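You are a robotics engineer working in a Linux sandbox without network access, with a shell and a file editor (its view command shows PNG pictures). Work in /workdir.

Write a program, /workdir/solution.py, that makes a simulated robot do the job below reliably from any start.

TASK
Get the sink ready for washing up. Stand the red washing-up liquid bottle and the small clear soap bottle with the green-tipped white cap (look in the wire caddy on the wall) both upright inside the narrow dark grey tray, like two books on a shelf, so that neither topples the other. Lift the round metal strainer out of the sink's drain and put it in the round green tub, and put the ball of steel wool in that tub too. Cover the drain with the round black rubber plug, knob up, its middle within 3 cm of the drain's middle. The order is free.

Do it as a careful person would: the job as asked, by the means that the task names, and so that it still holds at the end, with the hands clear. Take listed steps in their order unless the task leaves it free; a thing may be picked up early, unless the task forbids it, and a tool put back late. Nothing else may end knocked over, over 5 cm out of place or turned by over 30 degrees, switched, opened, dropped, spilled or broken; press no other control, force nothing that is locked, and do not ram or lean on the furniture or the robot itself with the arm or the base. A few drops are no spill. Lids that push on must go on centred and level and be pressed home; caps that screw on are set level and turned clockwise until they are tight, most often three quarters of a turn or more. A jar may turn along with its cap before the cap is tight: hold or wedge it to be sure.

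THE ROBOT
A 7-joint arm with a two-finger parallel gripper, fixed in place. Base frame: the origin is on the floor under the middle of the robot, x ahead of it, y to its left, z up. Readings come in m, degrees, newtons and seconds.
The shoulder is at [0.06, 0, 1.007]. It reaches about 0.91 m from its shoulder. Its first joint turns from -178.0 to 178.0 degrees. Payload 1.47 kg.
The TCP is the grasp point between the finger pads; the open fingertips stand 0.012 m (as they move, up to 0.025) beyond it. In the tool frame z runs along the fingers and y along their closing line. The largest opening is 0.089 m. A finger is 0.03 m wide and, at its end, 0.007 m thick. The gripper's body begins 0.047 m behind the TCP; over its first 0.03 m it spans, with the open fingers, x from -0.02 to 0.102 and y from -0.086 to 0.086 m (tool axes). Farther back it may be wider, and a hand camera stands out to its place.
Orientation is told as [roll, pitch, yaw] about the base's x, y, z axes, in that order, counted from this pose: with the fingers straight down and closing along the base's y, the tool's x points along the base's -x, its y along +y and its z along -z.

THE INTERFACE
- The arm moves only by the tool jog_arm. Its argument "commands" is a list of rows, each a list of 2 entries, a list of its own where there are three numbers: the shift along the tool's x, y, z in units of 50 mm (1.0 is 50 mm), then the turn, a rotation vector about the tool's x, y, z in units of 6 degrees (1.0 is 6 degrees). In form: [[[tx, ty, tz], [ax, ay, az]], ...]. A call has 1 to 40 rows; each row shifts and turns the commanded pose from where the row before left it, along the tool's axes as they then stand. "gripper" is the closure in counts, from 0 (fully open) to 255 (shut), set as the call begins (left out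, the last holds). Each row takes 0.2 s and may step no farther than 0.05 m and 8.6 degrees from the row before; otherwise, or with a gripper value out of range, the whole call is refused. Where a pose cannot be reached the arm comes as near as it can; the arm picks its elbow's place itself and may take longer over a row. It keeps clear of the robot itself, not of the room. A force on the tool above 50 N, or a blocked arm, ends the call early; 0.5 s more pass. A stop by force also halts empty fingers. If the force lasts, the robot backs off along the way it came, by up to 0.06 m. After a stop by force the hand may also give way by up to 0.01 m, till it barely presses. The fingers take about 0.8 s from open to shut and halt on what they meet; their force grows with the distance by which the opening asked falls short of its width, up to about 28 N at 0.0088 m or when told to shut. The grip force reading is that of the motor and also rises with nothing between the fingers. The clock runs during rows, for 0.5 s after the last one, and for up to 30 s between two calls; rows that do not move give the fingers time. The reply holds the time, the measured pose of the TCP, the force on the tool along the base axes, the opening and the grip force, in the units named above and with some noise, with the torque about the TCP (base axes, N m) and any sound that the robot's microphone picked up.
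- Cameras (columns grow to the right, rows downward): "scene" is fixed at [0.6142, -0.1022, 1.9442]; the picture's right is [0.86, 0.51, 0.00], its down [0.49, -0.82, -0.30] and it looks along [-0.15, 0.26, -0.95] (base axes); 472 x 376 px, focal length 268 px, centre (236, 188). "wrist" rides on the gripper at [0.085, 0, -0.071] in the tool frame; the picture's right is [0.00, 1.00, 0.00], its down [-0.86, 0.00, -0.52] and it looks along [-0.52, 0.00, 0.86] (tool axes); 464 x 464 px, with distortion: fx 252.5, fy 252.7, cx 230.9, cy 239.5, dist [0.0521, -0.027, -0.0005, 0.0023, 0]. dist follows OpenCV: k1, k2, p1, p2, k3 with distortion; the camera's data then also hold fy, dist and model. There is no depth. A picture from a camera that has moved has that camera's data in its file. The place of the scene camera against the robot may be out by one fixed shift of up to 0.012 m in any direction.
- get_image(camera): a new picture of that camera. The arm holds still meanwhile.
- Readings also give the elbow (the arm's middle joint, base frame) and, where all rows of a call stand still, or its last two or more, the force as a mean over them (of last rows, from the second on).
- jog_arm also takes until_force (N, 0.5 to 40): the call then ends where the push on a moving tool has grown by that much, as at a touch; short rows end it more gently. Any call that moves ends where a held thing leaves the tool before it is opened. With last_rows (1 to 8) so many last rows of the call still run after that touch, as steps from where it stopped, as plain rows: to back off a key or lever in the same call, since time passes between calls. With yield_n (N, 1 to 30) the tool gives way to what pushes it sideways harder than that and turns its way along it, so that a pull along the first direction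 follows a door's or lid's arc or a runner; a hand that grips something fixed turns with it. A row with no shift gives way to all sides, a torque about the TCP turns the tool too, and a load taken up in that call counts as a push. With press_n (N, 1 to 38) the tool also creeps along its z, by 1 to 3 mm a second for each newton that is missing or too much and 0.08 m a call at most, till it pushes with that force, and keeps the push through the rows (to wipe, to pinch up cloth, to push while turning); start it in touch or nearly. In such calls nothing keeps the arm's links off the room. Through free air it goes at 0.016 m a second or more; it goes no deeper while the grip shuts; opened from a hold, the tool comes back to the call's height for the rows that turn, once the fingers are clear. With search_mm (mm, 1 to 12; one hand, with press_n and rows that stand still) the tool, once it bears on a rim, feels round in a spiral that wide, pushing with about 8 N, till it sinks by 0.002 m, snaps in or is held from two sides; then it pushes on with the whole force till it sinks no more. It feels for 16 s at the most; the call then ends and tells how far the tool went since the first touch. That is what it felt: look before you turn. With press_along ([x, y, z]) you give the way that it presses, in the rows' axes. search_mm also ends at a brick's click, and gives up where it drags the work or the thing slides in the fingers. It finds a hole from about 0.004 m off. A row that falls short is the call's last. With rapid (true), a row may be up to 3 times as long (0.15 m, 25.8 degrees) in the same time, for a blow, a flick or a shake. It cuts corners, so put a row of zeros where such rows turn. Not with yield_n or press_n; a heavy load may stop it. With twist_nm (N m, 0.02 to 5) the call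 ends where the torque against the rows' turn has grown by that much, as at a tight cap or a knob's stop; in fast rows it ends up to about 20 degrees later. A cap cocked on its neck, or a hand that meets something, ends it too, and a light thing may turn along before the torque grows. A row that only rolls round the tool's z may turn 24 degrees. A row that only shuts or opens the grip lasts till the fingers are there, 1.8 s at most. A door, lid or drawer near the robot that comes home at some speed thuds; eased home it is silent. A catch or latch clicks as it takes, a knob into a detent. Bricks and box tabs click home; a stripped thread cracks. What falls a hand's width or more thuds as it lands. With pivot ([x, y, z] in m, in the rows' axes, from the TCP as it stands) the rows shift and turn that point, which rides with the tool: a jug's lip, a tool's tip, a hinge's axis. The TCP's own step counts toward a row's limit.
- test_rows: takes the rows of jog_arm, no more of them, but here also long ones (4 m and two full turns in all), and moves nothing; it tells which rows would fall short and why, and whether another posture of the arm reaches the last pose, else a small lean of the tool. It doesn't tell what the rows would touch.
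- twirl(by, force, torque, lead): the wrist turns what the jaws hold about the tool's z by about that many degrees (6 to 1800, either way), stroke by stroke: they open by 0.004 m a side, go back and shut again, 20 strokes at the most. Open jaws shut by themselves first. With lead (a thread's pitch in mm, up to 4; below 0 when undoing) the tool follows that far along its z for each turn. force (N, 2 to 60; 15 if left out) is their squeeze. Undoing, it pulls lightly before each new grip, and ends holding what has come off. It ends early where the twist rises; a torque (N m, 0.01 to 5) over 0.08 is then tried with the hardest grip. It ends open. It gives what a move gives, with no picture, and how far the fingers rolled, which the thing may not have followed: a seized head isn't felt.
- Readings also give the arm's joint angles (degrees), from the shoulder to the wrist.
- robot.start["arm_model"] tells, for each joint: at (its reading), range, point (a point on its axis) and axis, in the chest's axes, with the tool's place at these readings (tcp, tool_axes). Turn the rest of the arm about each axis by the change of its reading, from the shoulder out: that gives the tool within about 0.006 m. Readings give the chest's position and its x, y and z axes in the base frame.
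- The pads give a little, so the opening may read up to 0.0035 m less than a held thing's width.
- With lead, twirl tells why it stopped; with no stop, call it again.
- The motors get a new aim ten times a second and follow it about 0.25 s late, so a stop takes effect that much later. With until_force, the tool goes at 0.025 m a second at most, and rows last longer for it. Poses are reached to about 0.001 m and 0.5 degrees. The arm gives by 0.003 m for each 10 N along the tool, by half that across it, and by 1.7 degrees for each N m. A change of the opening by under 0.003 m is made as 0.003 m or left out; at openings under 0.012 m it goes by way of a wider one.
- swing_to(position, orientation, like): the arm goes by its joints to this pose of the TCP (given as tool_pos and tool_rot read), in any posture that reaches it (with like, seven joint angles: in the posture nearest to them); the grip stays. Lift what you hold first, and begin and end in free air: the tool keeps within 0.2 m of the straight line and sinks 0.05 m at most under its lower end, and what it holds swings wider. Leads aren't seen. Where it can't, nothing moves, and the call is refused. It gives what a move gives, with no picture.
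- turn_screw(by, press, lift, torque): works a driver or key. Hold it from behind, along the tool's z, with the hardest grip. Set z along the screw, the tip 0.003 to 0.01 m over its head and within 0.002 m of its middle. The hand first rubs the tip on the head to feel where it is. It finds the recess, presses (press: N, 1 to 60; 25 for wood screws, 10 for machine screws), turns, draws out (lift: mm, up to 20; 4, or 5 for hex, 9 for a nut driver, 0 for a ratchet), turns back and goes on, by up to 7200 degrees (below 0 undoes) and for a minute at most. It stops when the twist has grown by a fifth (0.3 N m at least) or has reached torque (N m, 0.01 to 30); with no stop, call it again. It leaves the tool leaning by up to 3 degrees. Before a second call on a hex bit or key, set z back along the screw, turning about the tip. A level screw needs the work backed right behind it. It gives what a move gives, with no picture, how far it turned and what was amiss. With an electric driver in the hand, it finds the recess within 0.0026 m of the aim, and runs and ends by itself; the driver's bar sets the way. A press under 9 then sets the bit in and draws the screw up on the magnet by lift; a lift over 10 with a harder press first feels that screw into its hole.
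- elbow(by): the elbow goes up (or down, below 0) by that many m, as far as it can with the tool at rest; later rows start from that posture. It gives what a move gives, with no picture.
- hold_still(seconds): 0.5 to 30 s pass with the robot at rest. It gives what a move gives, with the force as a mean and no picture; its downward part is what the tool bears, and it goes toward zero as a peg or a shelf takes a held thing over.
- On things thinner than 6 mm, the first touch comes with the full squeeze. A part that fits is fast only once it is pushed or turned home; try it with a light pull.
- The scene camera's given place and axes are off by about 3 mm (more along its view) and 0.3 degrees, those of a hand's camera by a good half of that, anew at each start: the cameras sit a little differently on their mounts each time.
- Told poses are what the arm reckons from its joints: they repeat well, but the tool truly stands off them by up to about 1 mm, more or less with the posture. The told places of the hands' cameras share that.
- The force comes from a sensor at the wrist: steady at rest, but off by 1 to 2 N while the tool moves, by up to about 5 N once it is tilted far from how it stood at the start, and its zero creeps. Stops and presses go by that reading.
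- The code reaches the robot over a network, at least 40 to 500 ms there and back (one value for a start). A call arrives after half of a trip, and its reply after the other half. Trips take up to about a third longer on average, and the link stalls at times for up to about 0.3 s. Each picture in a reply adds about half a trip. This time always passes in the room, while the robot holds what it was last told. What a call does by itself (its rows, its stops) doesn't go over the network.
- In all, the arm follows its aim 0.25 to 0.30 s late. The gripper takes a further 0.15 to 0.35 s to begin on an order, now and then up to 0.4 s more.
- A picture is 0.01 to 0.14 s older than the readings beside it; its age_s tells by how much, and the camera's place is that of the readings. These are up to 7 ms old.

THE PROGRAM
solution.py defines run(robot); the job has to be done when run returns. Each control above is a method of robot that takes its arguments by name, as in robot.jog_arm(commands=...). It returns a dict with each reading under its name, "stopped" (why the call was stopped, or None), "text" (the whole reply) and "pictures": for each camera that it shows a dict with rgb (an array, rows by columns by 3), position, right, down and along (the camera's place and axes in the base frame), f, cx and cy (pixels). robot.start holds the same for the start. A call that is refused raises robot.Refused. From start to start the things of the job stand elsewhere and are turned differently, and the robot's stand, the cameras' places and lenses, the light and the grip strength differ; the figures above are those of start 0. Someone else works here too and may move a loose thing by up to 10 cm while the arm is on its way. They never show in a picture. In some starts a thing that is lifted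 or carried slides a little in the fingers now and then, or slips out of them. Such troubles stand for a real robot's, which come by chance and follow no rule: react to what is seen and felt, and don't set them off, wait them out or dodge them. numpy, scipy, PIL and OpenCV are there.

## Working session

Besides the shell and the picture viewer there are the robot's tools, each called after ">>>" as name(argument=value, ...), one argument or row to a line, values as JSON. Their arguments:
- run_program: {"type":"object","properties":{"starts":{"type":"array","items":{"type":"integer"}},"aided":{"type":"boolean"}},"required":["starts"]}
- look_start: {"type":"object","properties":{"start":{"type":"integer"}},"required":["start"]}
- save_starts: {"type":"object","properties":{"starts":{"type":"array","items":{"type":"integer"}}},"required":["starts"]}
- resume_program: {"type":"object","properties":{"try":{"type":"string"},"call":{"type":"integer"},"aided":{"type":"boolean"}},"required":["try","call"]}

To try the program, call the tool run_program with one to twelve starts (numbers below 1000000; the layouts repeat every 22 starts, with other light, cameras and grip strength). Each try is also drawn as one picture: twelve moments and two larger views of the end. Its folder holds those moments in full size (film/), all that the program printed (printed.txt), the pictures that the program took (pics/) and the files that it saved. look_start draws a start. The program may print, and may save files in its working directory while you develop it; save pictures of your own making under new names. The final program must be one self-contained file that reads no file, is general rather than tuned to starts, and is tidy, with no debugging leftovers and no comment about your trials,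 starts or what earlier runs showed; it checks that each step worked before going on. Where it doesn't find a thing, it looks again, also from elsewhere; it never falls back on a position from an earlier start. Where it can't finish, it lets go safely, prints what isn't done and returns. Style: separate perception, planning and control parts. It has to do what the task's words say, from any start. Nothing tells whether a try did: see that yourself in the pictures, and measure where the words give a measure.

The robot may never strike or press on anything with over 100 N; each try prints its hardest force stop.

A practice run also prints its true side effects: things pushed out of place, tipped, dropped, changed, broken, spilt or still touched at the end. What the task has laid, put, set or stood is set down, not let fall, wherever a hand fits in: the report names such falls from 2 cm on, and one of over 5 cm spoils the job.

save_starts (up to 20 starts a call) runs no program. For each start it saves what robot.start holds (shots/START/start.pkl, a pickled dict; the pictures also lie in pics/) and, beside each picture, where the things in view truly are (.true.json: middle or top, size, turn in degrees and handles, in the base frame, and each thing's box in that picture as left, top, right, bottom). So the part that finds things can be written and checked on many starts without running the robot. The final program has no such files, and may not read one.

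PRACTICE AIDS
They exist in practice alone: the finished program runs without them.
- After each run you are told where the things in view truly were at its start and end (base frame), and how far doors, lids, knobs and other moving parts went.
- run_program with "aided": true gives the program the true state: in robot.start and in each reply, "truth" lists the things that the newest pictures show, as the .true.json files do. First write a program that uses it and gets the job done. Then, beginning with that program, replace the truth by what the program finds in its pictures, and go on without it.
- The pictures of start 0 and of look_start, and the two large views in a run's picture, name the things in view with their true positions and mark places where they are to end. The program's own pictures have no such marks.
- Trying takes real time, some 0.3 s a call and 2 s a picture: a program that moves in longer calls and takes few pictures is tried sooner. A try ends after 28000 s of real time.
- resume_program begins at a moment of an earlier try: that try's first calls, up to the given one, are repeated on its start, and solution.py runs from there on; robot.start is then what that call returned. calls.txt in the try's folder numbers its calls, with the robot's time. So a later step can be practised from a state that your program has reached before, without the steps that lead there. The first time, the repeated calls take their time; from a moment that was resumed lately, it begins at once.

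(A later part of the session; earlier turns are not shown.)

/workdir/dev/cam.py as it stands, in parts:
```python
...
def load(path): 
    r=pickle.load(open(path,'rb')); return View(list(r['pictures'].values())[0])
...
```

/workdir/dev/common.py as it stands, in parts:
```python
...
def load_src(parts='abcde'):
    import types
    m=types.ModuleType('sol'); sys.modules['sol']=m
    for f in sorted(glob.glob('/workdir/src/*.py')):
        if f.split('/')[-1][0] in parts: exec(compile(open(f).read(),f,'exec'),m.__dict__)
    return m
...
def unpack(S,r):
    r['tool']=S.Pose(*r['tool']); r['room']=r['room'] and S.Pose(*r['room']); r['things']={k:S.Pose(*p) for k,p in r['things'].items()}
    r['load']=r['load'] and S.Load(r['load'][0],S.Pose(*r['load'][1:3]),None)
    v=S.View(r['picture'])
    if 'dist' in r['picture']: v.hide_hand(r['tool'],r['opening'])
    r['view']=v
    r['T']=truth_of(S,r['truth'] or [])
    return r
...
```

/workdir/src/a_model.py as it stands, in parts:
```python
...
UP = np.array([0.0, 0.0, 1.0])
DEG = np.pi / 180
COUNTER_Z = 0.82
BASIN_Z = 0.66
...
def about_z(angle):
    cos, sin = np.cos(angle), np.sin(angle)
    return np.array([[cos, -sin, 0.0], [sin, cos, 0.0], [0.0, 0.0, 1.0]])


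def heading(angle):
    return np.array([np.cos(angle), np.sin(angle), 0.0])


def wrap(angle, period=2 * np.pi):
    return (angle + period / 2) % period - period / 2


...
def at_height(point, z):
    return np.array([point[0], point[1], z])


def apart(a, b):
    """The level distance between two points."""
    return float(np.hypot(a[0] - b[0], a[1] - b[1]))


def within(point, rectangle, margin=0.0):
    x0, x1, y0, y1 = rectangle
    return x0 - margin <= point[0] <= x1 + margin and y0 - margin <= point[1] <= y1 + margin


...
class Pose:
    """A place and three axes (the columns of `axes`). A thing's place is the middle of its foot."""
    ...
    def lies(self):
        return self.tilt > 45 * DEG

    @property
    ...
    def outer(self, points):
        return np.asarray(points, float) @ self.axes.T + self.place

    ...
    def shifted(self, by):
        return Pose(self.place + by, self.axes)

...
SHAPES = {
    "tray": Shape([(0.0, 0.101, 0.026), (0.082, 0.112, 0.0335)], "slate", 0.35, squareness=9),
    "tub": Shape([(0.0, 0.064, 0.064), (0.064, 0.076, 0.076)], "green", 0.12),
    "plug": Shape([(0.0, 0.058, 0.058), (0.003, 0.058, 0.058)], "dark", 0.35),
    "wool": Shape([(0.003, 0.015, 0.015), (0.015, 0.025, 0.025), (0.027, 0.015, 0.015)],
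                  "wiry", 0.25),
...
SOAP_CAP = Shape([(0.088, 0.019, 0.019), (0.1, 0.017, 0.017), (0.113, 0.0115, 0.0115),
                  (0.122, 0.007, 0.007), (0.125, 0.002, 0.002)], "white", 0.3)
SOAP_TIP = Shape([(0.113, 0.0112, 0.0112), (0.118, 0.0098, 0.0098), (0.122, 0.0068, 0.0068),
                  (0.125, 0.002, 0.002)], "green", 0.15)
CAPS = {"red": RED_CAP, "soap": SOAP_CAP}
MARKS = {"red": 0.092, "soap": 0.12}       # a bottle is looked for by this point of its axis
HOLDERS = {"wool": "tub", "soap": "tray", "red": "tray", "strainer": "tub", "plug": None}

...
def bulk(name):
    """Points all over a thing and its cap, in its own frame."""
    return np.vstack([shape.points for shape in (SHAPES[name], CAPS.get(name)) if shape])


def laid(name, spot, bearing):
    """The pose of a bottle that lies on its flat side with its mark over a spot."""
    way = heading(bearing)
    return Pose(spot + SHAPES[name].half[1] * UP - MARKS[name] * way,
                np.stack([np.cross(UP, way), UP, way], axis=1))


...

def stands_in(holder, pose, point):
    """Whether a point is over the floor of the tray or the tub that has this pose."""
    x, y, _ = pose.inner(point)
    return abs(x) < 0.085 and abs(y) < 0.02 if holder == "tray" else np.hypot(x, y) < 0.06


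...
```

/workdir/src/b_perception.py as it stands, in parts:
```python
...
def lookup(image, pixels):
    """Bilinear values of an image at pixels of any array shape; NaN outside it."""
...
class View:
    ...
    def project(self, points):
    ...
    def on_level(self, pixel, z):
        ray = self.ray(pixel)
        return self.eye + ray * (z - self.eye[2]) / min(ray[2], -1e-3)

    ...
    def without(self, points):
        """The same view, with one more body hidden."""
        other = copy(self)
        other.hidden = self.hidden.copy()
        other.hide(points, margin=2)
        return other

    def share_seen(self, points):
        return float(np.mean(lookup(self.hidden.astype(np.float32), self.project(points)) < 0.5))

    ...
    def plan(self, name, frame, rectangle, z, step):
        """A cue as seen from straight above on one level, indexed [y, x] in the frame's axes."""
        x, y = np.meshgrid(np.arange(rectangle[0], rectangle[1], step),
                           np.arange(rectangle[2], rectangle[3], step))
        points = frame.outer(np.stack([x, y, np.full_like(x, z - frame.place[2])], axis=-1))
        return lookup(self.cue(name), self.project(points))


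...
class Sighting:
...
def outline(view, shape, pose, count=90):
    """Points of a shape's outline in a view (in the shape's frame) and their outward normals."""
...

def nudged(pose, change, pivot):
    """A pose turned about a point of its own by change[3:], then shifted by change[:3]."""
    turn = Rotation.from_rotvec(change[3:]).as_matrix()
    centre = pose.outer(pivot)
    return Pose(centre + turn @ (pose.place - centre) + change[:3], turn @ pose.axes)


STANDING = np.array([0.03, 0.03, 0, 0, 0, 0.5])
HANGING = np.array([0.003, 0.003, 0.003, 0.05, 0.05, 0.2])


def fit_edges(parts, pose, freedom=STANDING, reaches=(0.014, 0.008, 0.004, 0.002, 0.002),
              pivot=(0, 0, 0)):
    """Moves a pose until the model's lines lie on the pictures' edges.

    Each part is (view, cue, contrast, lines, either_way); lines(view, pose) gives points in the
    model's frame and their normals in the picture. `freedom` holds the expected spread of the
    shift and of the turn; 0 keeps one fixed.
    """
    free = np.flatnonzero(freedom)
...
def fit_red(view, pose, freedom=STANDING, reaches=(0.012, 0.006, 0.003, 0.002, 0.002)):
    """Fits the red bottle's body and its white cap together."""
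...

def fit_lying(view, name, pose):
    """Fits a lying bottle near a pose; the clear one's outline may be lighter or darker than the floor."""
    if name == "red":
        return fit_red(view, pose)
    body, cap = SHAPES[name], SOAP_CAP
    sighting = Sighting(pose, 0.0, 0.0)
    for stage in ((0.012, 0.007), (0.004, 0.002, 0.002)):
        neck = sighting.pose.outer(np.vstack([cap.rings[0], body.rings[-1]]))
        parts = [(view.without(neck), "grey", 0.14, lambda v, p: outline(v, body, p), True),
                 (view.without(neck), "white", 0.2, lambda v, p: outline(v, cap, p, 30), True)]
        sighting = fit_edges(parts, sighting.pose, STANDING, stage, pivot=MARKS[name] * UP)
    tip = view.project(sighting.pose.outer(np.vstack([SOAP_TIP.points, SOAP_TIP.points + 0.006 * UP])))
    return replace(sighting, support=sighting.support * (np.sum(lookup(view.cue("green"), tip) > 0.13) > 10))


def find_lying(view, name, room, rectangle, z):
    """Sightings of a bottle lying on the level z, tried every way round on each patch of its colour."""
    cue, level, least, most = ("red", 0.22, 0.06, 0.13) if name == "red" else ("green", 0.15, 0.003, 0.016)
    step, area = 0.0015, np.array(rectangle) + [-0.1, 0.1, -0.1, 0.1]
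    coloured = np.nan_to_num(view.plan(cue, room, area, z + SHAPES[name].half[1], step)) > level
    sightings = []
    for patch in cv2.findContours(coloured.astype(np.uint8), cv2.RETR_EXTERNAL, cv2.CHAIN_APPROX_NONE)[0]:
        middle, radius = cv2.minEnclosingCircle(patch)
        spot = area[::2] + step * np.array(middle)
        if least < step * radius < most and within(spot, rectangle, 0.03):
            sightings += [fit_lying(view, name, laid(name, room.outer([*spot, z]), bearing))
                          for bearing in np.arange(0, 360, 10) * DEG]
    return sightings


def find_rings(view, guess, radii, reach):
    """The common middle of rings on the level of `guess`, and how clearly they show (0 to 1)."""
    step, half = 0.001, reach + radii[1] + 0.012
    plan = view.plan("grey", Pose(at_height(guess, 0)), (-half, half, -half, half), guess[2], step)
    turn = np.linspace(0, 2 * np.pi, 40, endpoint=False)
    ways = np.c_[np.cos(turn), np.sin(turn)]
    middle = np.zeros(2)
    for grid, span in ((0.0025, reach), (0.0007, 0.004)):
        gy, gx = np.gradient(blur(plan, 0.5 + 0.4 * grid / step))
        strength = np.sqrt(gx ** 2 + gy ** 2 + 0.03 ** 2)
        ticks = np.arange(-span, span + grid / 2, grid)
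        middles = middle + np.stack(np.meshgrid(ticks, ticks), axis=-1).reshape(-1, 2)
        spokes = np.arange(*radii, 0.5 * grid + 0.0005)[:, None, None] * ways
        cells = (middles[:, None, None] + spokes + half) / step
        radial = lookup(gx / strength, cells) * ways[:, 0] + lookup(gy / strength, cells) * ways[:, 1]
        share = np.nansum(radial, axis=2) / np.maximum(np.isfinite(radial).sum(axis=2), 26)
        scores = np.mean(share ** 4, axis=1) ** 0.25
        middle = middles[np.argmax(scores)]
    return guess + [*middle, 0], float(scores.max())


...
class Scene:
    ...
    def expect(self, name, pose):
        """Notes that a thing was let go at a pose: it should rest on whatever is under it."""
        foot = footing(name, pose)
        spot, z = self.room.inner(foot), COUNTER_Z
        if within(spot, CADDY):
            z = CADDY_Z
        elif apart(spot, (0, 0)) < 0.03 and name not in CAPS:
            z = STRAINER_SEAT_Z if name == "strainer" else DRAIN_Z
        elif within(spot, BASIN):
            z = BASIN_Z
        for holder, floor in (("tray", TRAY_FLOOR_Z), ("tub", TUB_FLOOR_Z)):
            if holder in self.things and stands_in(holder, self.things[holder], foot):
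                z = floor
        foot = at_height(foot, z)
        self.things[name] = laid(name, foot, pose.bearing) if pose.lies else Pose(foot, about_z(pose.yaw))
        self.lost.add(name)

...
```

View /workdir/view/a.png

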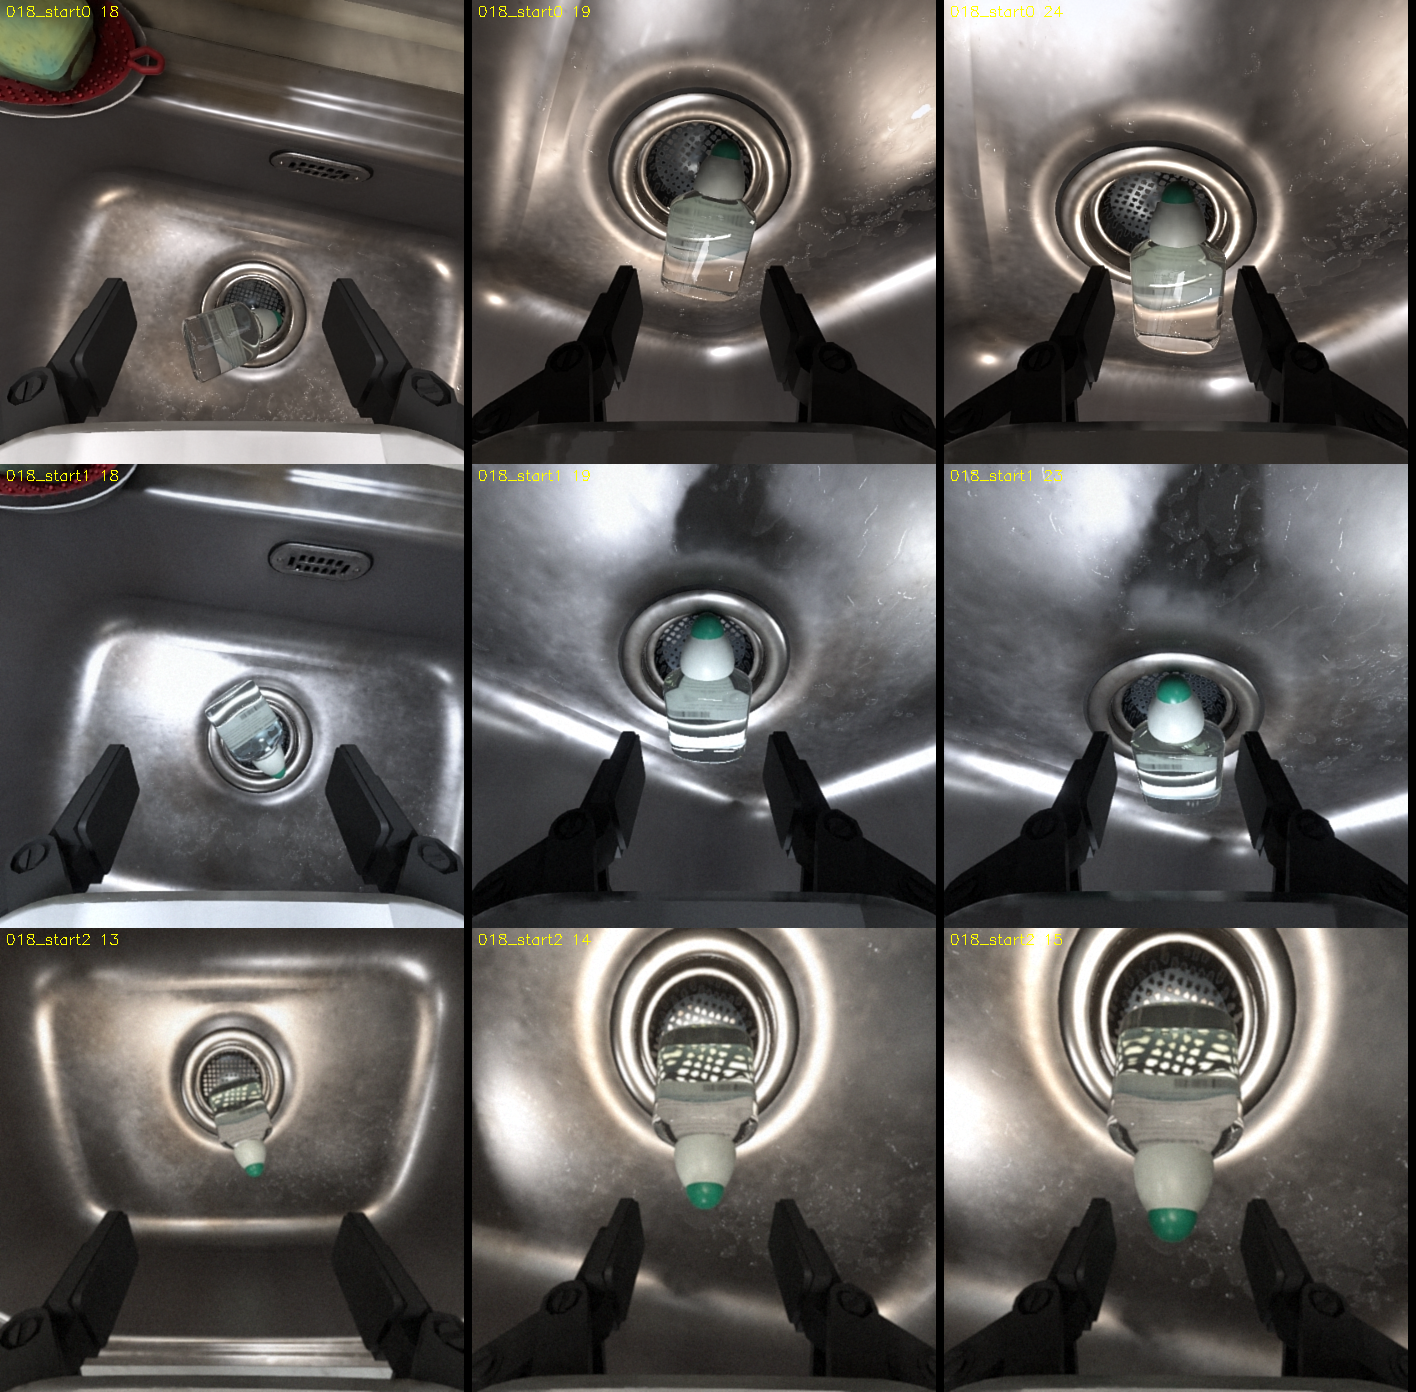

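```bash
cd /workdir && cat dev/common.py | head -60; cat dev/e10.py; sed -n 290,358p src/b_perception.py
```

```text
import sys,glob,pickle,json,time
import numpy as np, cv2
np.set_printoptions(suppress=True,precision=4,linewidth=160)
def load_src(parts='abcde'):
    import types
    m=types.ModuleType('sol'); sys.modules['sol']=m
    for f in sorted(glob.glob('/workdir/src/*.py')):
        if f.split('/')[-1][0] in parts: exec(compile(open(f).read(),f,'exec'),m.__dict__)
    return m
NAMES={'washing-up liquid bottle':'red','dish soap bottle':'soap','drain strainer':'strainer','small plastic tub':'tub','steel scourer':'wool','sink plug':'plug','door tray':'tray','plug hole':'drain'}
def truth_of(S,things):
    out={}
    for t in things:
        if t['name'] in NAMES:
            n=NAMES[t['name']]; c=t.get('centre',t.get('top')); z=t['foot_top_z'][0] if 'foot_top_z' in t else (0.82 if n=='tray' else 0)
            out[n]=S.Pose.level(c[0],c[1],z,np.radians(t['yaw']+(90 if n=='drain' else 0)))
    return out
def start(S,s):
    d=pickle.load(open(f'/workdir/shots/{s}/start.pkl','rb'))
    return d,truth_of(S,json.load(open(f'/workdir/shots/{s}/pics/000_scene.true.json'))['things'])
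def tile(ims,cols):
    h=max(i.shape[0] for i in ims); w=max(i.shape[1] for i in ims)
    ims=[cv2.copyMakeBorder(i,0,h-i.shape[0],0,w-i.shape[1],0) for i in ims]
    while len(ims)%cols: ims.append(ims[0]*0)
    return np.vstack([np.hstack(ims[i:i+cols]) for i in range(0,len(ims),cols)])
def shot(S,run,n):
    d=glob.glob('/workdir/runs/%s*'%run)[0]
    r=pickle.load(open(f'{d}/v{n:03d}.pkl','rb')) if isinstance(n,int) else pickle.load(open(n,'rb'))
    return unpack(S,r)
def unpack(S,r):
    r['tool']=S.Pose(*r['tool']); r['room']=r['room'] and S.Pose(*r['room']); r['things']={k:S.Pose(*p) for k,p in r['things'].items()}
    r['load']=r['load'] and S.Load(r['load'][0],S.Pose(*r['load'][1:3]),None)
    v=S.View(r['picture'])
    if 'dist' in r['picture']: v.hide_hand(r['tool'],r['opening'])
    r['view']=v
    r['T']=truth_of(S,r['truth'] or [])
    return r
def corpus(S,pattern='0*',tags=None):
    for f in sorted(glob.glob('/workdir/runs/%s/v*.pkl'%pattern)):
        r=pickle.load(open(f,'rb'))
        if not r['truth'] or 'dist' not in r['picture'] or (tags and not any(t in r['tag'] for t in tags)): continue
        r=unpack(S,r); r['id']=f.split('/')[-2].replace('_start','_')+':'+f[-7:-4]
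        if r['load']:
            for sh in (S.SHAPES[r['load'].name],S.CAPS.get(r['load'].name)):
                if sh: r['view'].hide((r['tool']@r['load'].pose).outer(sh.points),margin=8)
        r['tilt']={NAMES[t['name']]:t.get('tilt',0) for t in r['truth'] if t['name'] in NAMES}
        yield r
from common import *
S=load_src('abc')
ims=[]
for run,ns in (('012_start28',(12,16,17,21,22,115)),('012_start31',(18,22,26,27,30,32))):
  for n in ns:
    r=shot(S,run,n); t=[t for t in r['truth'] if t['name']=='dish soap bottle'][0]; c=np.array(t['centre']); v=r['view']; room=r['room']
    t0=time.time(); ly=S.find_lying(v,'soap',room,S.BASIN_FLOOR,S.BASIN_Z); dt=time.time()-t0
    b=np.radians(t['yaw']-90); p=S.laid('soap',S.at_height(c,0.66)+0.068*S.heading(b),b)
    def f(s): e=p.inner(s.pose.outer([0,0,0.104]))*1000; return 'm %.2f v %.2f across %.0f along %.0f yaw %.0f'%(s.merit,s.visible,e[0],e[2]-104,np.degrees(S.wrap(s.pose.bearing-b)))
    best=max(ly,key=lambda s:s.merit,default=None); wrong=[s.merit for s in ly if abs(S.wrap(s.pose.bearing-b))>0.3]
    e=S.fit_lying(v,'soap',p.shifted([0.004,-0.003,0]))
    print(n,best and f(best),'wrong %.2f'%max(wrong,default=0),'| exp',f(e),'%.1fs'%dt)
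    q=v.project(p.outer([0,0,0.07])); k=2
    im=cv2.warpAffine(np.ascontiguousarray(r['picture']['rgb'][:,:,::-1]),np.array([[k,0,130-k*q[0]],[0,k,130-k*q[1]]]),(260,260),flags=cv2.INTER_CUBIC)
    for sh in (S.SHAPES['soap'],S.SOAP_CAP):
        for x in v.project(e.pose.outer(S.outline(v,sh,e.pose,50)[0])): cv2.circle(im,tuple(((x-q)*k+130).astype(int).tolist()),1,(0,0,255),-1)
    if n in(12,16,21,18,22,26,30,32) and (run,n)!=('012_start28',22): ims.append(im)
cv2.imwrite('../view/a.png',tile(ims,4))
    points = np.vstack([points[:, :2], middle + ring * half])
    normals = np.vstack([normals[:, :2], unit(ring ** 5 / half)])
    found = []
    for yaw in np.arange(-100, 101, 2) * DEG:
        cells = np.round(points @ about_z(yaw)[:2, :2].T / step).astype(int)
        pattern = np.zeros(plan.shape, complex)
        np.add.at(pattern, (cells[:, 1], cells[:, 0]), (normals @ [1, 1j] * np.exp(1j * yaw)) ** 2)
        score = np.fft.ifft2(spectrum * np.conj(np.fft.fft2(pattern))).real / len(points)
        row, column = np.unravel_index(np.argmax(score), score.shape)
        found.append((score[row, column], area[0] + column * step, area[2] + row * step, yaw))
    _, x, y, yaw = max(found)
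    return fit_room([view], Pose.level(x, y, 0, yaw), (0.01, 0.006, 0.004))


def solidity(view, shape, pose):
    """How evenly the cue fills an outline, times how free of it the surroundings are."""
    points, normals = outline(view, shape, pose, 48)
    rim = view.project(pose.outer(points))
    middle, image = rim.mean(axis=0), view.cue(shape.cue)
    pixel = view.pixel_size(pose.place)
    shares = (0.8, 0.87, 0.93) if shape is SHAPES["tub"] else (0.3, 0.55, 0.8)
    inside = lookup(image, [middle + share * (rim - middle) for share in shares])
    outside = lookup(image, [rim + normals * (2 + gap / pixel) for gap in (0.004, 0.011, 0.018)])
    inside, outside = inside[np.isfinite(inside)], outside[np.isfinite(outside)]
    if min(len(inside), len(outside)) < 12:
        return 0.0
    high, low = np.median(inside), np.median(outside)
    split = low + min(0.5 * (high - low), 1.2 * shape.contrast)
    return float(np.clip((high - low) / shape.contrast, 0, 1)
                 * np.mean(inside > split) * np.mean(outside < split))


def plug_likeness(view, pose):
    """How plain a disc of the plug's size is, given that a bright knob stands on its middle."""
    grey, rim = view.cue("grey"), SHAPES["plug"].rings[-1]
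    face = lookup(grey, view.project(pose.outer([rim * [k, k, 1] for k in np.arange(0.5, 0.9, 0.075)])))
    knob = lookup(grey, view.project(pose.outer([rim * [k, k, 0] + 0.024 * UP for k in (0.03, 0.07, 0.11)])))
    spread = np.ptp(face, axis=0)
    spread, knob = spread[np.isfinite(spread)], knob[np.isfinite(knob)]
    if min(len(spread), len(knob)) < 12:
        return 0.0
    return float(np.mean(spread < 0.3) * (np.percentile(knob, 90) > np.nanmedian(face) + 0.3))


def wool_likeness(view, pose):
    """How much a spot looks like a dark ball full of glints, in calm surroundings."""
    ticks = np.arange(-0.05, 0.05, 0.001)
    radius = np.hypot(*np.meshgrid(ticks, ticks))
    plan = np.exp(view.plan("grey", Pose(pose.place), (-0.05, 0.05) * 2, pose.place[2] + 0.018, 0.001))
    seen = np.isfinite(plan)
    ball, ring = seen & (radius < 0.019), seen & (radius > 0.034) & (radius < 0.046)
    if min(ball.sum(), ring.sum()) < 700:
        return 0.0
    light = np.median(plan[ring])
    plan = np.nan_to_num(plan / light)
    glints = plan - cv2.morphologyEx(plan, cv2.MORPH_OPEN, np.ones((9, 9), np.uint8)) > 0.13
    near_glint = cv2.dilate(glints.astype(np.uint8), np.ones((7, 7), np.uint8))
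    darker = np.clip((0.95 - np.percentile(plan[ball], 25)) / 0.2, 0, 1)
    return float(near_glint[ball].mean() ** 2 * darker * (1 - near_glint[ring].mean()) ** 0.5)


def fit_shape(view, shape, pose):
    """Fits a standing shape near a pose; the merit also tells how well its inside looks right."""
    sighting = fit_edges(shape_parts([view], shape), pose)
    if shape is SHAPES["wool"]:
        return replace(sighting, support=min(sighting.support / 0.55, 1) * wool_likeness(view, sighting.pose))
    if shape is SHAPES["plug"] and pose.place[2] < COUNTER_Z - 0.05:
        return replace(sighting, support=sighting.support * plug_likeness(view, sighting.pose))
    return replace(sighting, support=sighting.support * solidity(view, shape, sighting.pose) ** 0.7)
```

```bash
cd /workdir && cp -r src src_before_sunk && python3 - <<'E'
p='src/a_model.py'; s=open(p).read()
s=s.replace('''        return self.tilt > 45 * DEG
''','''        return self.tilt > 30 * DEG
''')
old=s[s.index('def laid(name, spot, bearing):'):s.index('def stands_in(')]
new='''def lying_axes(bearing, pitch=0.0):
    """The axes of a bottle on its flat side, with its top pointing to a bearing and raised by `pitch`."""
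    across, way = heading(bearing + np.pi / 2), np.cos(pitch) * heading(bearing) + np.sin(pitch) * UP
    return np.stack([across, np.cross(way, across), way], axis=1)


def laid(name, spot, bearing):
    """The pose of a bottle that lies flat with its mark over a spot."""
    return Pose(spot + SHAPES[name].half[1] * UP - MARKS[name] * heading(bearing), lying_axes(bearing))


def is_sunk(pose):
    """Whether a bottle lies in the hollow of the drain."""
    return pose.lies and pose.outer(SOAP_BELLY * UP)[2] < SUNK_Z + 0.007


def footing(name, pose):
    """The spot on which a thing stands, or over which a lying bottle has its mark."""
    if name not in CAPS or not pose.lies:
        return pose.place
    mark = pose.outer(MARKS[name] * UP)
    return at_height(mark, COUNTER_Z if mark[2] > COUNTER_Z else BASIN_Z)


'''
s=s.replace(old,new)
s=s.replace('''HOLDERS = {''','''SOAP_BELLY = 0.048                         # from the soap bottle's foot to its middle
SUNK_Z = 0.67                              # the height of that middle when it lies in the drain
HOLDERS = {''')
open(p,'w').write(s)

p='src/b_perception.py'; s=open(p).read()
old=s[s.index('def nudged('):s.index('def fit_edges(')]
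new='''def nudged(pose, change, pivot):
    """A pose turned about a point by change[3:] and shifted by change[:3], all in its own axes."""
    turn = Rotation.from_rotvec(change[3:]).as_matrix()
    return pose @ Pose(pivot - turn @ pivot + change[:3], turn)


STANDING = np.array([0.03, 0.03, 0, 0, 0, 0.5])
HANGING = np.array([0.003, 0.003, 0.003, 0.05, 0.05, 0.2])
LYING = np.array([0.03, 0, 0.03, 0, 0.5, 0])
SUNK = np.array([0.03, 0.01, 0.03, 0.3, 0.5, 0])


'''
s=s.replace(old,new)
old=s[s.index('def fit_lying('):s.index('def find_rings(')]
new='''def fit_lying(view, name, pose):
    """Fits a lying bottle near a pose; the clear one's outline may be lighter or darker than the floor."""
    if name == "red":
        return fit_red(view, pose, LYING)
    body, cap, sunk = SHAPES[name], SOAP_CAP, is_sunk(pose)
    for stage in ((0.012, 0.007), (0.004, 0.002, 0.002)):
        masked = view.without(pose.outer(np.vstack([cap.rings[0], body.rings[-1]])))
        parts = [(masked, "grey", 0.14, lambda v, p: outline(v, body, p), True),
                 (masked, "white", 0.2, lambda v, p: outline(v, cap, p, 30), True)]
        sighting = fit_edges(parts, pose, SUNK if sunk else LYING, stage, pivot=MARKS[name] * UP)
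        pose = sighting.pose
        if sunk:
            belly = pose.outer(SOAP_BELLY * UP)
            pose = pose.shifted((belly - view.eye) * (SUNK_Z - belly[2]) / (belly[2] - view.eye[2]))
    tip = view.project(pose.outer(np.vstack([SOAP_TIP.points, SOAP_TIP.points + 0.006 * UP])))
    return Sighting(pose, sighting.support * (np.sum(lookup(view.cue("green"), tip) > 0.13) > 10), sighting.visible)


def lying_guesses(view, name, room, spot):
    """Poses, every way round, of a bottle that seems to lie with its mark over a spot.

    The soap bottle is short enough to dip into the drain with either end.
    """
    pixel = view.project(spot + SHAPES[name].half[1] * UP)
    for bearing in np.arange(0, 360, 10) * DEG:
        yield laid(name, spot, bearing)
        for pitch in (-25 * DEG, 0.0, 30 * DEG) if name == "soap" else ():
            axes = lying_axes(bearing, pitch)
            mark = view.on_level(pixel, SUNK_Z + (MARKS[name] - SOAP_BELLY) * np.sin(pitch))
            pose = Pose(mark - MARKS[name] * axes[:, 2], axes)
            if spot[2] < COUNTER_Z and apart(pose.outer(SOAP_BELLY * UP), room.place) < 0.055:
                yield pose


def find_lying(view, name, room, rectangle, z):
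    """Sightings of a bottle lying on the level z, tried on each patch of its colour."""
    cue, level, least, most = ("red", 0.22, 0.06, 0.13) if name == "red" else ("green", 0.15, 0.003, 0.016)
    step, area = 0.0015, np.array(rectangle) + [-0.1, 0.1, -0.1, 0.1]
    coloured = np.nan_to_num(view.plan(cue, room, area, z + SHAPES[name].half[1], step)) > level
    guesses = []
    for patch in cv2.findContours(coloured.astype(np.uint8), cv2.RETR_EXTERNAL, cv2.CHAIN_APPROX_NONE)[0]:
        middle, radius = cv2.minEnclosingCircle(patch)
        spot = area[::2] + step * np.array(middle)
        if least < step * radius < most and within(spot, rectangle, 0.03):
            guesses += lying_guesses(view, name, room, room.outer([*spot, z]))
    return [fit_lying(view, name, guess) for guess in guesses]


'''
s=s.replace(old,new)
s=s.replace('''        self.things[name] = laid(name, foot, pose.bearing) if pose.lies else Pose(foot, about_z(pose.yaw))
''','''        lies = name in CAPS and pose.lies
        self.things[name] = laid(name, foot, pose.bearing) if lies else Pose(foot, about_z(pose.yaw))
''')
open(p,'w').write(s)
E
cat > dev/e11.py <<'E'
from common import *
import multiprocessing as mp
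S=load_src('abc')
def true_pose(r,last):
    T={t['name']:t for t in r['truth']}
    t=T.get('dish soap bottle')
    if not t or t.get('tilt',0)<30: return None
    c=np.array(t['centre']); b=np.radians(t['yaw']-90); 
    return c,b,np.radians(90-t['tilt'])
def one(f):
    r=unpack(S,pickle.load(open(f,'rb')))
    if r['load'] or not r['truth'] or not any(k in r['tag'] for k in('search','is_at')): return
    tp=true_pose(r,None)
    if tp is None: return
    c,b,p=tp; ax=S.lying_axes(b,p); P=S.Pose(c-0.0525*ax[:,2],ax); v=r['view']
    if v.share_seen(P.outer(S.bulk('soap')))<0.6 or np.linalg.norm(v.eye-c)>0.5: return
    t0=time.time(); ly=S.find_lying(v,'soap',r['room'],S.BASIN_FLOOR,S.BASIN_Z); dt=time.time()-t0
    def err(s):
        e=(s.pose.outer([0,0,.048])-P.outer([0,0,.048]))*1000
        return e@S.heading(b+np.pi/2),e@S.heading(b),e[2],np.degrees(S.wrap(s.pose.bearing-b)),90-np.degrees(s.pose.tilt+p)
    def f_(s): return 's %.2f v %.2f %s ac %3.0f al %3.0f z %3.0f yaw %4.0f pit %3.0f'%(s.support,s.visible,'S' if S.is_sunk(s.pose) else 'f',*err(s))
    best=max(ly,key=lambda s:s.merit,default=None); wrong=[s.support for s in ly if abs(S.wrap(s.pose.bearing-b))>0.3]
    e=S.fit_lying(v,'soap',P.shifted([0.004,-0.003,0]))
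    return f.split('/')[-2][-9:],f[-7:-4],r['tag'][-6:],best and f_(best),'wr %.2f'%max(wrong,default=0),'|',f_(e),'%.1fs'%dt
if __name__=='__main__':
    fs=[]
    for run,step in (('018_start0',4),('018_start1',5),('018_start2',9),('018_start3',2),('012_start28',5),('012_start31',5)):
        fs+=sorted(glob.glob(f'/workdir/runs/{run}/v*.pkl'))[11:90:step]
    with mp.Pool(8) as P:
        for o in P.map(one,fs):
            if o: print(*o)
E
cd dev && nproc && OMP_NUM_THREADS=1 OPENBLAS_NUM_THREADS=1 python3 e11.py
```

```text
2
18_start0 020 search s 0.83 v 0.75 S ac   1 al  -0 z  -1 yaw   -4 pit   2 wr 0.73 | s 0.82 v 0.76 S ac   1 al   4 z  -1 yaw   -4 pit   8 1.2s
18_start0 024 /is_at s 0.69 v 0.72 S ac  -1 al  12 z  -1 yaw   -5 pit  14 wr 0.58 | s 0.72 v 0.75 S ac   0 al   2 z  -1 yaw   -4 pit   1 2.0s
18_start0 028 search s 0.77 v 0.77 S ac   3 al  -1 z  -1 yaw   -9 pit  35 wr 0.77 | s 0.83 v 0.75 S ac  -0 al   3 z  -1 yaw   -5 pit   5 3.0s
18_start0 032 /is_at s 0.81 v 0.72 S ac  -1 al  10 z  -1 yaw   -5 pit  21 wr 0.68 | s 0.81 v 0.78 S ac   1 al   5 z  -1 yaw   -6 pit  -4 2.7s
18_start0 036 /is_at s 0.72 v 0.76 S ac  -1 al   2 z  -1 yaw   -2 pit   1 wr 0.51 | s 0.69 v 0.76 S ac   0 al   4 z  -1 yaw   -3 pit  -0 3.0s
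18_start0 040 /is_at s 0.76 v 0.72 S ac  -1 al  10 z  -1 yaw   -5 pit  21 wr 0.76 | s 0.74 v 0.78 S ac   0 al   5 z  -1 yaw   -6 pit  -4 2.1s
18_start0 044 /is_at s 0.72 v 0.76 S ac   0 al   2 z  -1 yaw   -3 pit   1 wr 0.65 | s 0.70 v 0.76 S ac   0 al   3 z  -1 yaw   -4 pit   2 2.4s
18_start0 048 /is_at s 0.76 v 0.72 S ac  -1 al  10 z  -1 yaw   -6 pit  20 wr 0.71 | s 0.81 v 0.79 S ac   1 al   4 z  -1 yaw   -6 pit  -3 3.1s
18_start0 052 search s 0.80 v 0.68 S ac  23 al  14 z  -1 yaw  -41 pit  56 wr 0.80 | s 0.84 v 0.77 S ac   1 al   3 z  -1 yaw   -4 pit   4 2.7s
18_start0 056 /is_at s 0.73 v 0.72 S ac   0 al  10 z  -1 yaw   -6 pit  16 wr 0.55 | s 0.72 v 0.75 S ac   0 al   3 z  -1 yaw   -4 pit   1 1.9s
18_start0 060 search s 0.85 v 0.78 S ac  -0 al   3 z  -1 yaw   -8 pit  22 wr 0.76 | s 0.85 v 0.78 S ac   1 al   3 z  -1 yaw   -4 pit   4 1.8s
18_start0 064 search s 0.86 v 0.78 S ac   0 al   4 z  -1 yaw   -3 pit  26 wr 0.77 | s 0.85 v 0.76 S ac  -1 al   2 z  -1 yaw   -8 pit  -3 1.9s
18_start0 068 /is_at s 0.80 v 0.78 S ac   0 al   1 z  -1 yaw   -4 pit   2 wr 0.72 | s 0.75 v 0.78 S ac   1 al   4 z  -1 yaw   -6 pit  -3 2.2s
18_start0 072 search s 0.88 v 0.77 S ac  -0 al   1 z  -1 yaw   -6 pit   8 wr 0.73 | s 0.84 v 0.74 S ac  -0 al   2 z  -1 yaw   -6 pit  -5 3.1s
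18_start0 080 /is_at s 0.80 v 0.78 S ac   0 al   1 z  -1 yaw   -4 pit   2 wr 0.73 | s 0.75 v 0.78 S ac   1 al   4 z  -1 yaw   -6 pit  -2 2.9s
18_start0 084 /is_at s 0.70 v 0.62 S ac  10 al  44 z  -1 yaw  -12 pit  55 wr 0.59 | s 0.71 v 0.77 S ac   0 al   5 z  -1 yaw   -3 pit  -0 1.9s
18_start0 088 /is_at s 0.75 v 0.78 S ac  -0 al   1 z  -1 yaw   -4 pit   3 wr 0.73 | s 0.73 v 0.78 S ac   1 al   4 z  -1 yaw   -7 pit  -1 1.2s
18_start1 022 /is_at s 0.73 v 0.69 S ac   0 al   9 z  -1 yaw   -1 pit  10 wr 0.72 | s 0.76 v 0.72 S ac   0 al   8 z  -1 yaw   -2 pit  -1 2.8s
18_start1 027 /is_at s 0.86 v 0.67 S ac   1 al  14 z  -1 yaw   -1 pit  11 wr 0.66 | s 0.63 v 0.69 S ac   0 al   4 z  -1 yaw   -2 pit   0 3.0s
18_start1 032 search s 0.84 v 0.81 f ac   2 al   7 z  10 yaw   -1 pit   8 wr 0.65 | s 0.83 v 0.79 S ac   1 al   3 z  -1 yaw   -1 pit  -1 3.1s
18_start1 037 /is_at s 0.74 v 0.68 S ac  -4 al  31 z  -1 yaw    8 pit  33 wr 0.64 | s 0.79 v 0.72 S ac  -0 al   5 z  -1 yaw   -1 pit   1 2.4s
18_start1 042 /is_at s 0.79 v 0.67 S ac  -1 al  17 z   2 yaw   -1 pit  16 wr 0.64 | s 0.78 v 0.72 S ac   0 al   8 z   2 yaw   -1 pit   3 1.2s
18_start1 047 /is_at s 0.77 v 0.70 S ac  -0 al  12 z   2 yaw   -1 pit  13 wr 0.61 | s 0.80 v 0.72 S ac  -1 al   8 z   2 yaw   -0 pit   4 2.1s
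18_start1 052 /is_at s 0.79 v 0.70 S ac  -0 al  12 z   2 yaw   -1 pit  13 wr 0.60 | s 0.80 v 0.72 S ac  -1 al   8 z   2 yaw   -1 pit   3 3.0s
18_start1 062 search s 0.80 v 0.76 S ac  -0 al   8 z   2 yaw   -2 pit   3 wr 0.69 | s 0.68 v 0.76 S ac   1 al   1 z   2 yaw    1 pit   4 2.0s
18_start1 082 search s 0.82 v 0.78 S ac   0 al   4 z   2 yaw   -1 pit   2 wr 0.54 | s 0.78 v 0.77 S ac   0 al   4 z   2 yaw   -1 pit   3 3.2s
18_start1 087 search s 0.79 v 0.75 S ac  -1 al  -4 z   2 yaw    5 pit  53 wr 0.68 | s 0.64 v 0.76 S ac   2 al   2 z   2 yaw   -1 pit  -2 2.3s
18_start2 012 search s 0.77 v 0.77 f ac   0 al   4 z  10 yaw   -3 pit -37 wr 0.67 | s 0.68 v 0.77 S ac   0 al   1 z  -1 yaw   -3 pit  -7 1.6s
18_start2 021 /is_at None wr 0.00 | s 0.70 v 0.60 S ac   1 al  -5 z  -1 yaw   -7 pit  -2 0.1s
18_start2 030 /is_at None wr 0.00 | s 0.76 v 0.59 S ac   2 al  -6 z  -1 yaw   -8 pit  -2 0.1s
18_start2 039 /is_at None wr 0.00 | s 0.68 v 0.67 S ac   6 al  -6 z  -1 yaw    6 pit   2 0.1s
18_start2 048 /is_at None wr 0.00 | s 0.00 v 0.61 S ac   1 al  -3 z  -1 yaw   25 pit  -0 0.1s
18_start2 057 search s 0.86 v 0.75 S ac   0 al   8 z  -1 yaw   -4 pit -59 wr 0.63 | s 0.81 v 0.76 S ac   1 al  -2 z  -1 yaw   -2 pit  -9 2.5s
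18_start2 066 search s 0.78 v 0.76 S ac   2 al  -3 z  -1 yaw   -2 pit -12 wr 0.72 | s 0.79 v 0.74 S ac   1 al  -3 z  -1 yaw   -2 pit  -8 1.9s
18_start3 026 /is_at s 0.93 v 0.78 f ac  -0 al   3 z   2 yaw    1 pit  -2 wr 0.54 | s 0.83 v 0.77 f ac   0 al  -0 z   0 yaw    1 pit  -0 0.7s
18_start3 030 /is_at s 0.59 v 0.62 f ac -77 al  62 z  -0 yaw   84 pit   0 wr 0.59 | s 0.55 v 0.68 f ac   2 al   1 z   0 yaw   -0 pit   0 1.0s
18_start3 032 /is_at s 0.58 v 0.68 f ac   2 al   1 z  -0 yaw    0 pit   0 wr 0.54 | s 0.57 v 0.68 f ac   2 al   1 z   0 yaw    0 pit   0 0.6s
18_start3 034 /is_at s 0.64 v 0.68 f ac   2 al   1 z  -0 yaw    0 pit   0 wr 0.53 | s 0.65 v 0.68 f ac   2 al   1 z   0 yaw    0 pit   0 1.6s
2_start28 012 search None wr 0.00 | s 0.00 v 0.63 f ac  -1 al   4 z   0 yaw    0 pit  -0 0.1s
2_start28 032 search s 0.75 v 0.74 f ac  -0 al   3 z   1 yaw   -2 pit  -2 wr 0.53 | s 0.75 v 0.74 f ac  -1 al   2 z   0 yaw   -2 pit  -0 1.3s
2_start28 037 search s 0.69 v 0.76 f ac  -5 al   2 z   1 yaw    0 pit  -2 wr 0.50 | s 0.64 v 0.76 f ac  -1 al   2 z   0 yaw   -2 pit  -0 0.6s
2_start28 042 search s 0.86 v 0.79 f ac   0 al   5 z   1 yaw    1 pit  -2 wr 0.52 | s 0.83 v 0.79 f ac   0 al   5 z   0 yaw    1 pit  -0 1.3s
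2_start31 022 search s 0.81 v 0.74 f ac  -1 al   5 z   0 yaw   -1 pit  -2 wr 0.56 | s 0.84 v 0.75 f ac  -1 al   4 z   0 yaw   -0 pit  -0 1.0s
2_start31 032 search s 0.82 v 0.75 f ac   0 al   4 z   0 yaw    2 pit  -2 wr 0.50 | s 0.82 v 0.75 f ac   0 al   3 z   0 yaw    0 pit  -0 0.6s
2_start31 037 search s 0.71 v 0.71 f ac   1 al   3 z   0 yaw    0 pit  -2 wr 0.50 | s 0.71 v 0.72 f ac   0 al   4 z   0 yaw   -1 pit  -0 0.3s
2_start31 072 search s 0.88 v 0.74 f ac  -2 al   4 z   0 yaw   -4 pit  -2 wr 0.61 | s 0.78 v 0.75 f ac  -4 al   3 z   0 yaw   -1 pit  -0 1.3s
2_start31 082 search s 0.79 v 0.65 f ac  -1 al  12 z   0 yaw   -2 pit  -2 wr 0.53 | s 0.89 v 0.68 f ac   0 al   4 z   0 yaw    0 pit  -0 1.0s
2_start31 087 search s 0.87 v 0.74 f ac  -2 al   4 z   0 yaw   -3 pit  -2 wr 0.53 | s 0.79 v 0.75 f ac  -4 al   4 z   0 yaw   -1 pit  -0 0.5s
```

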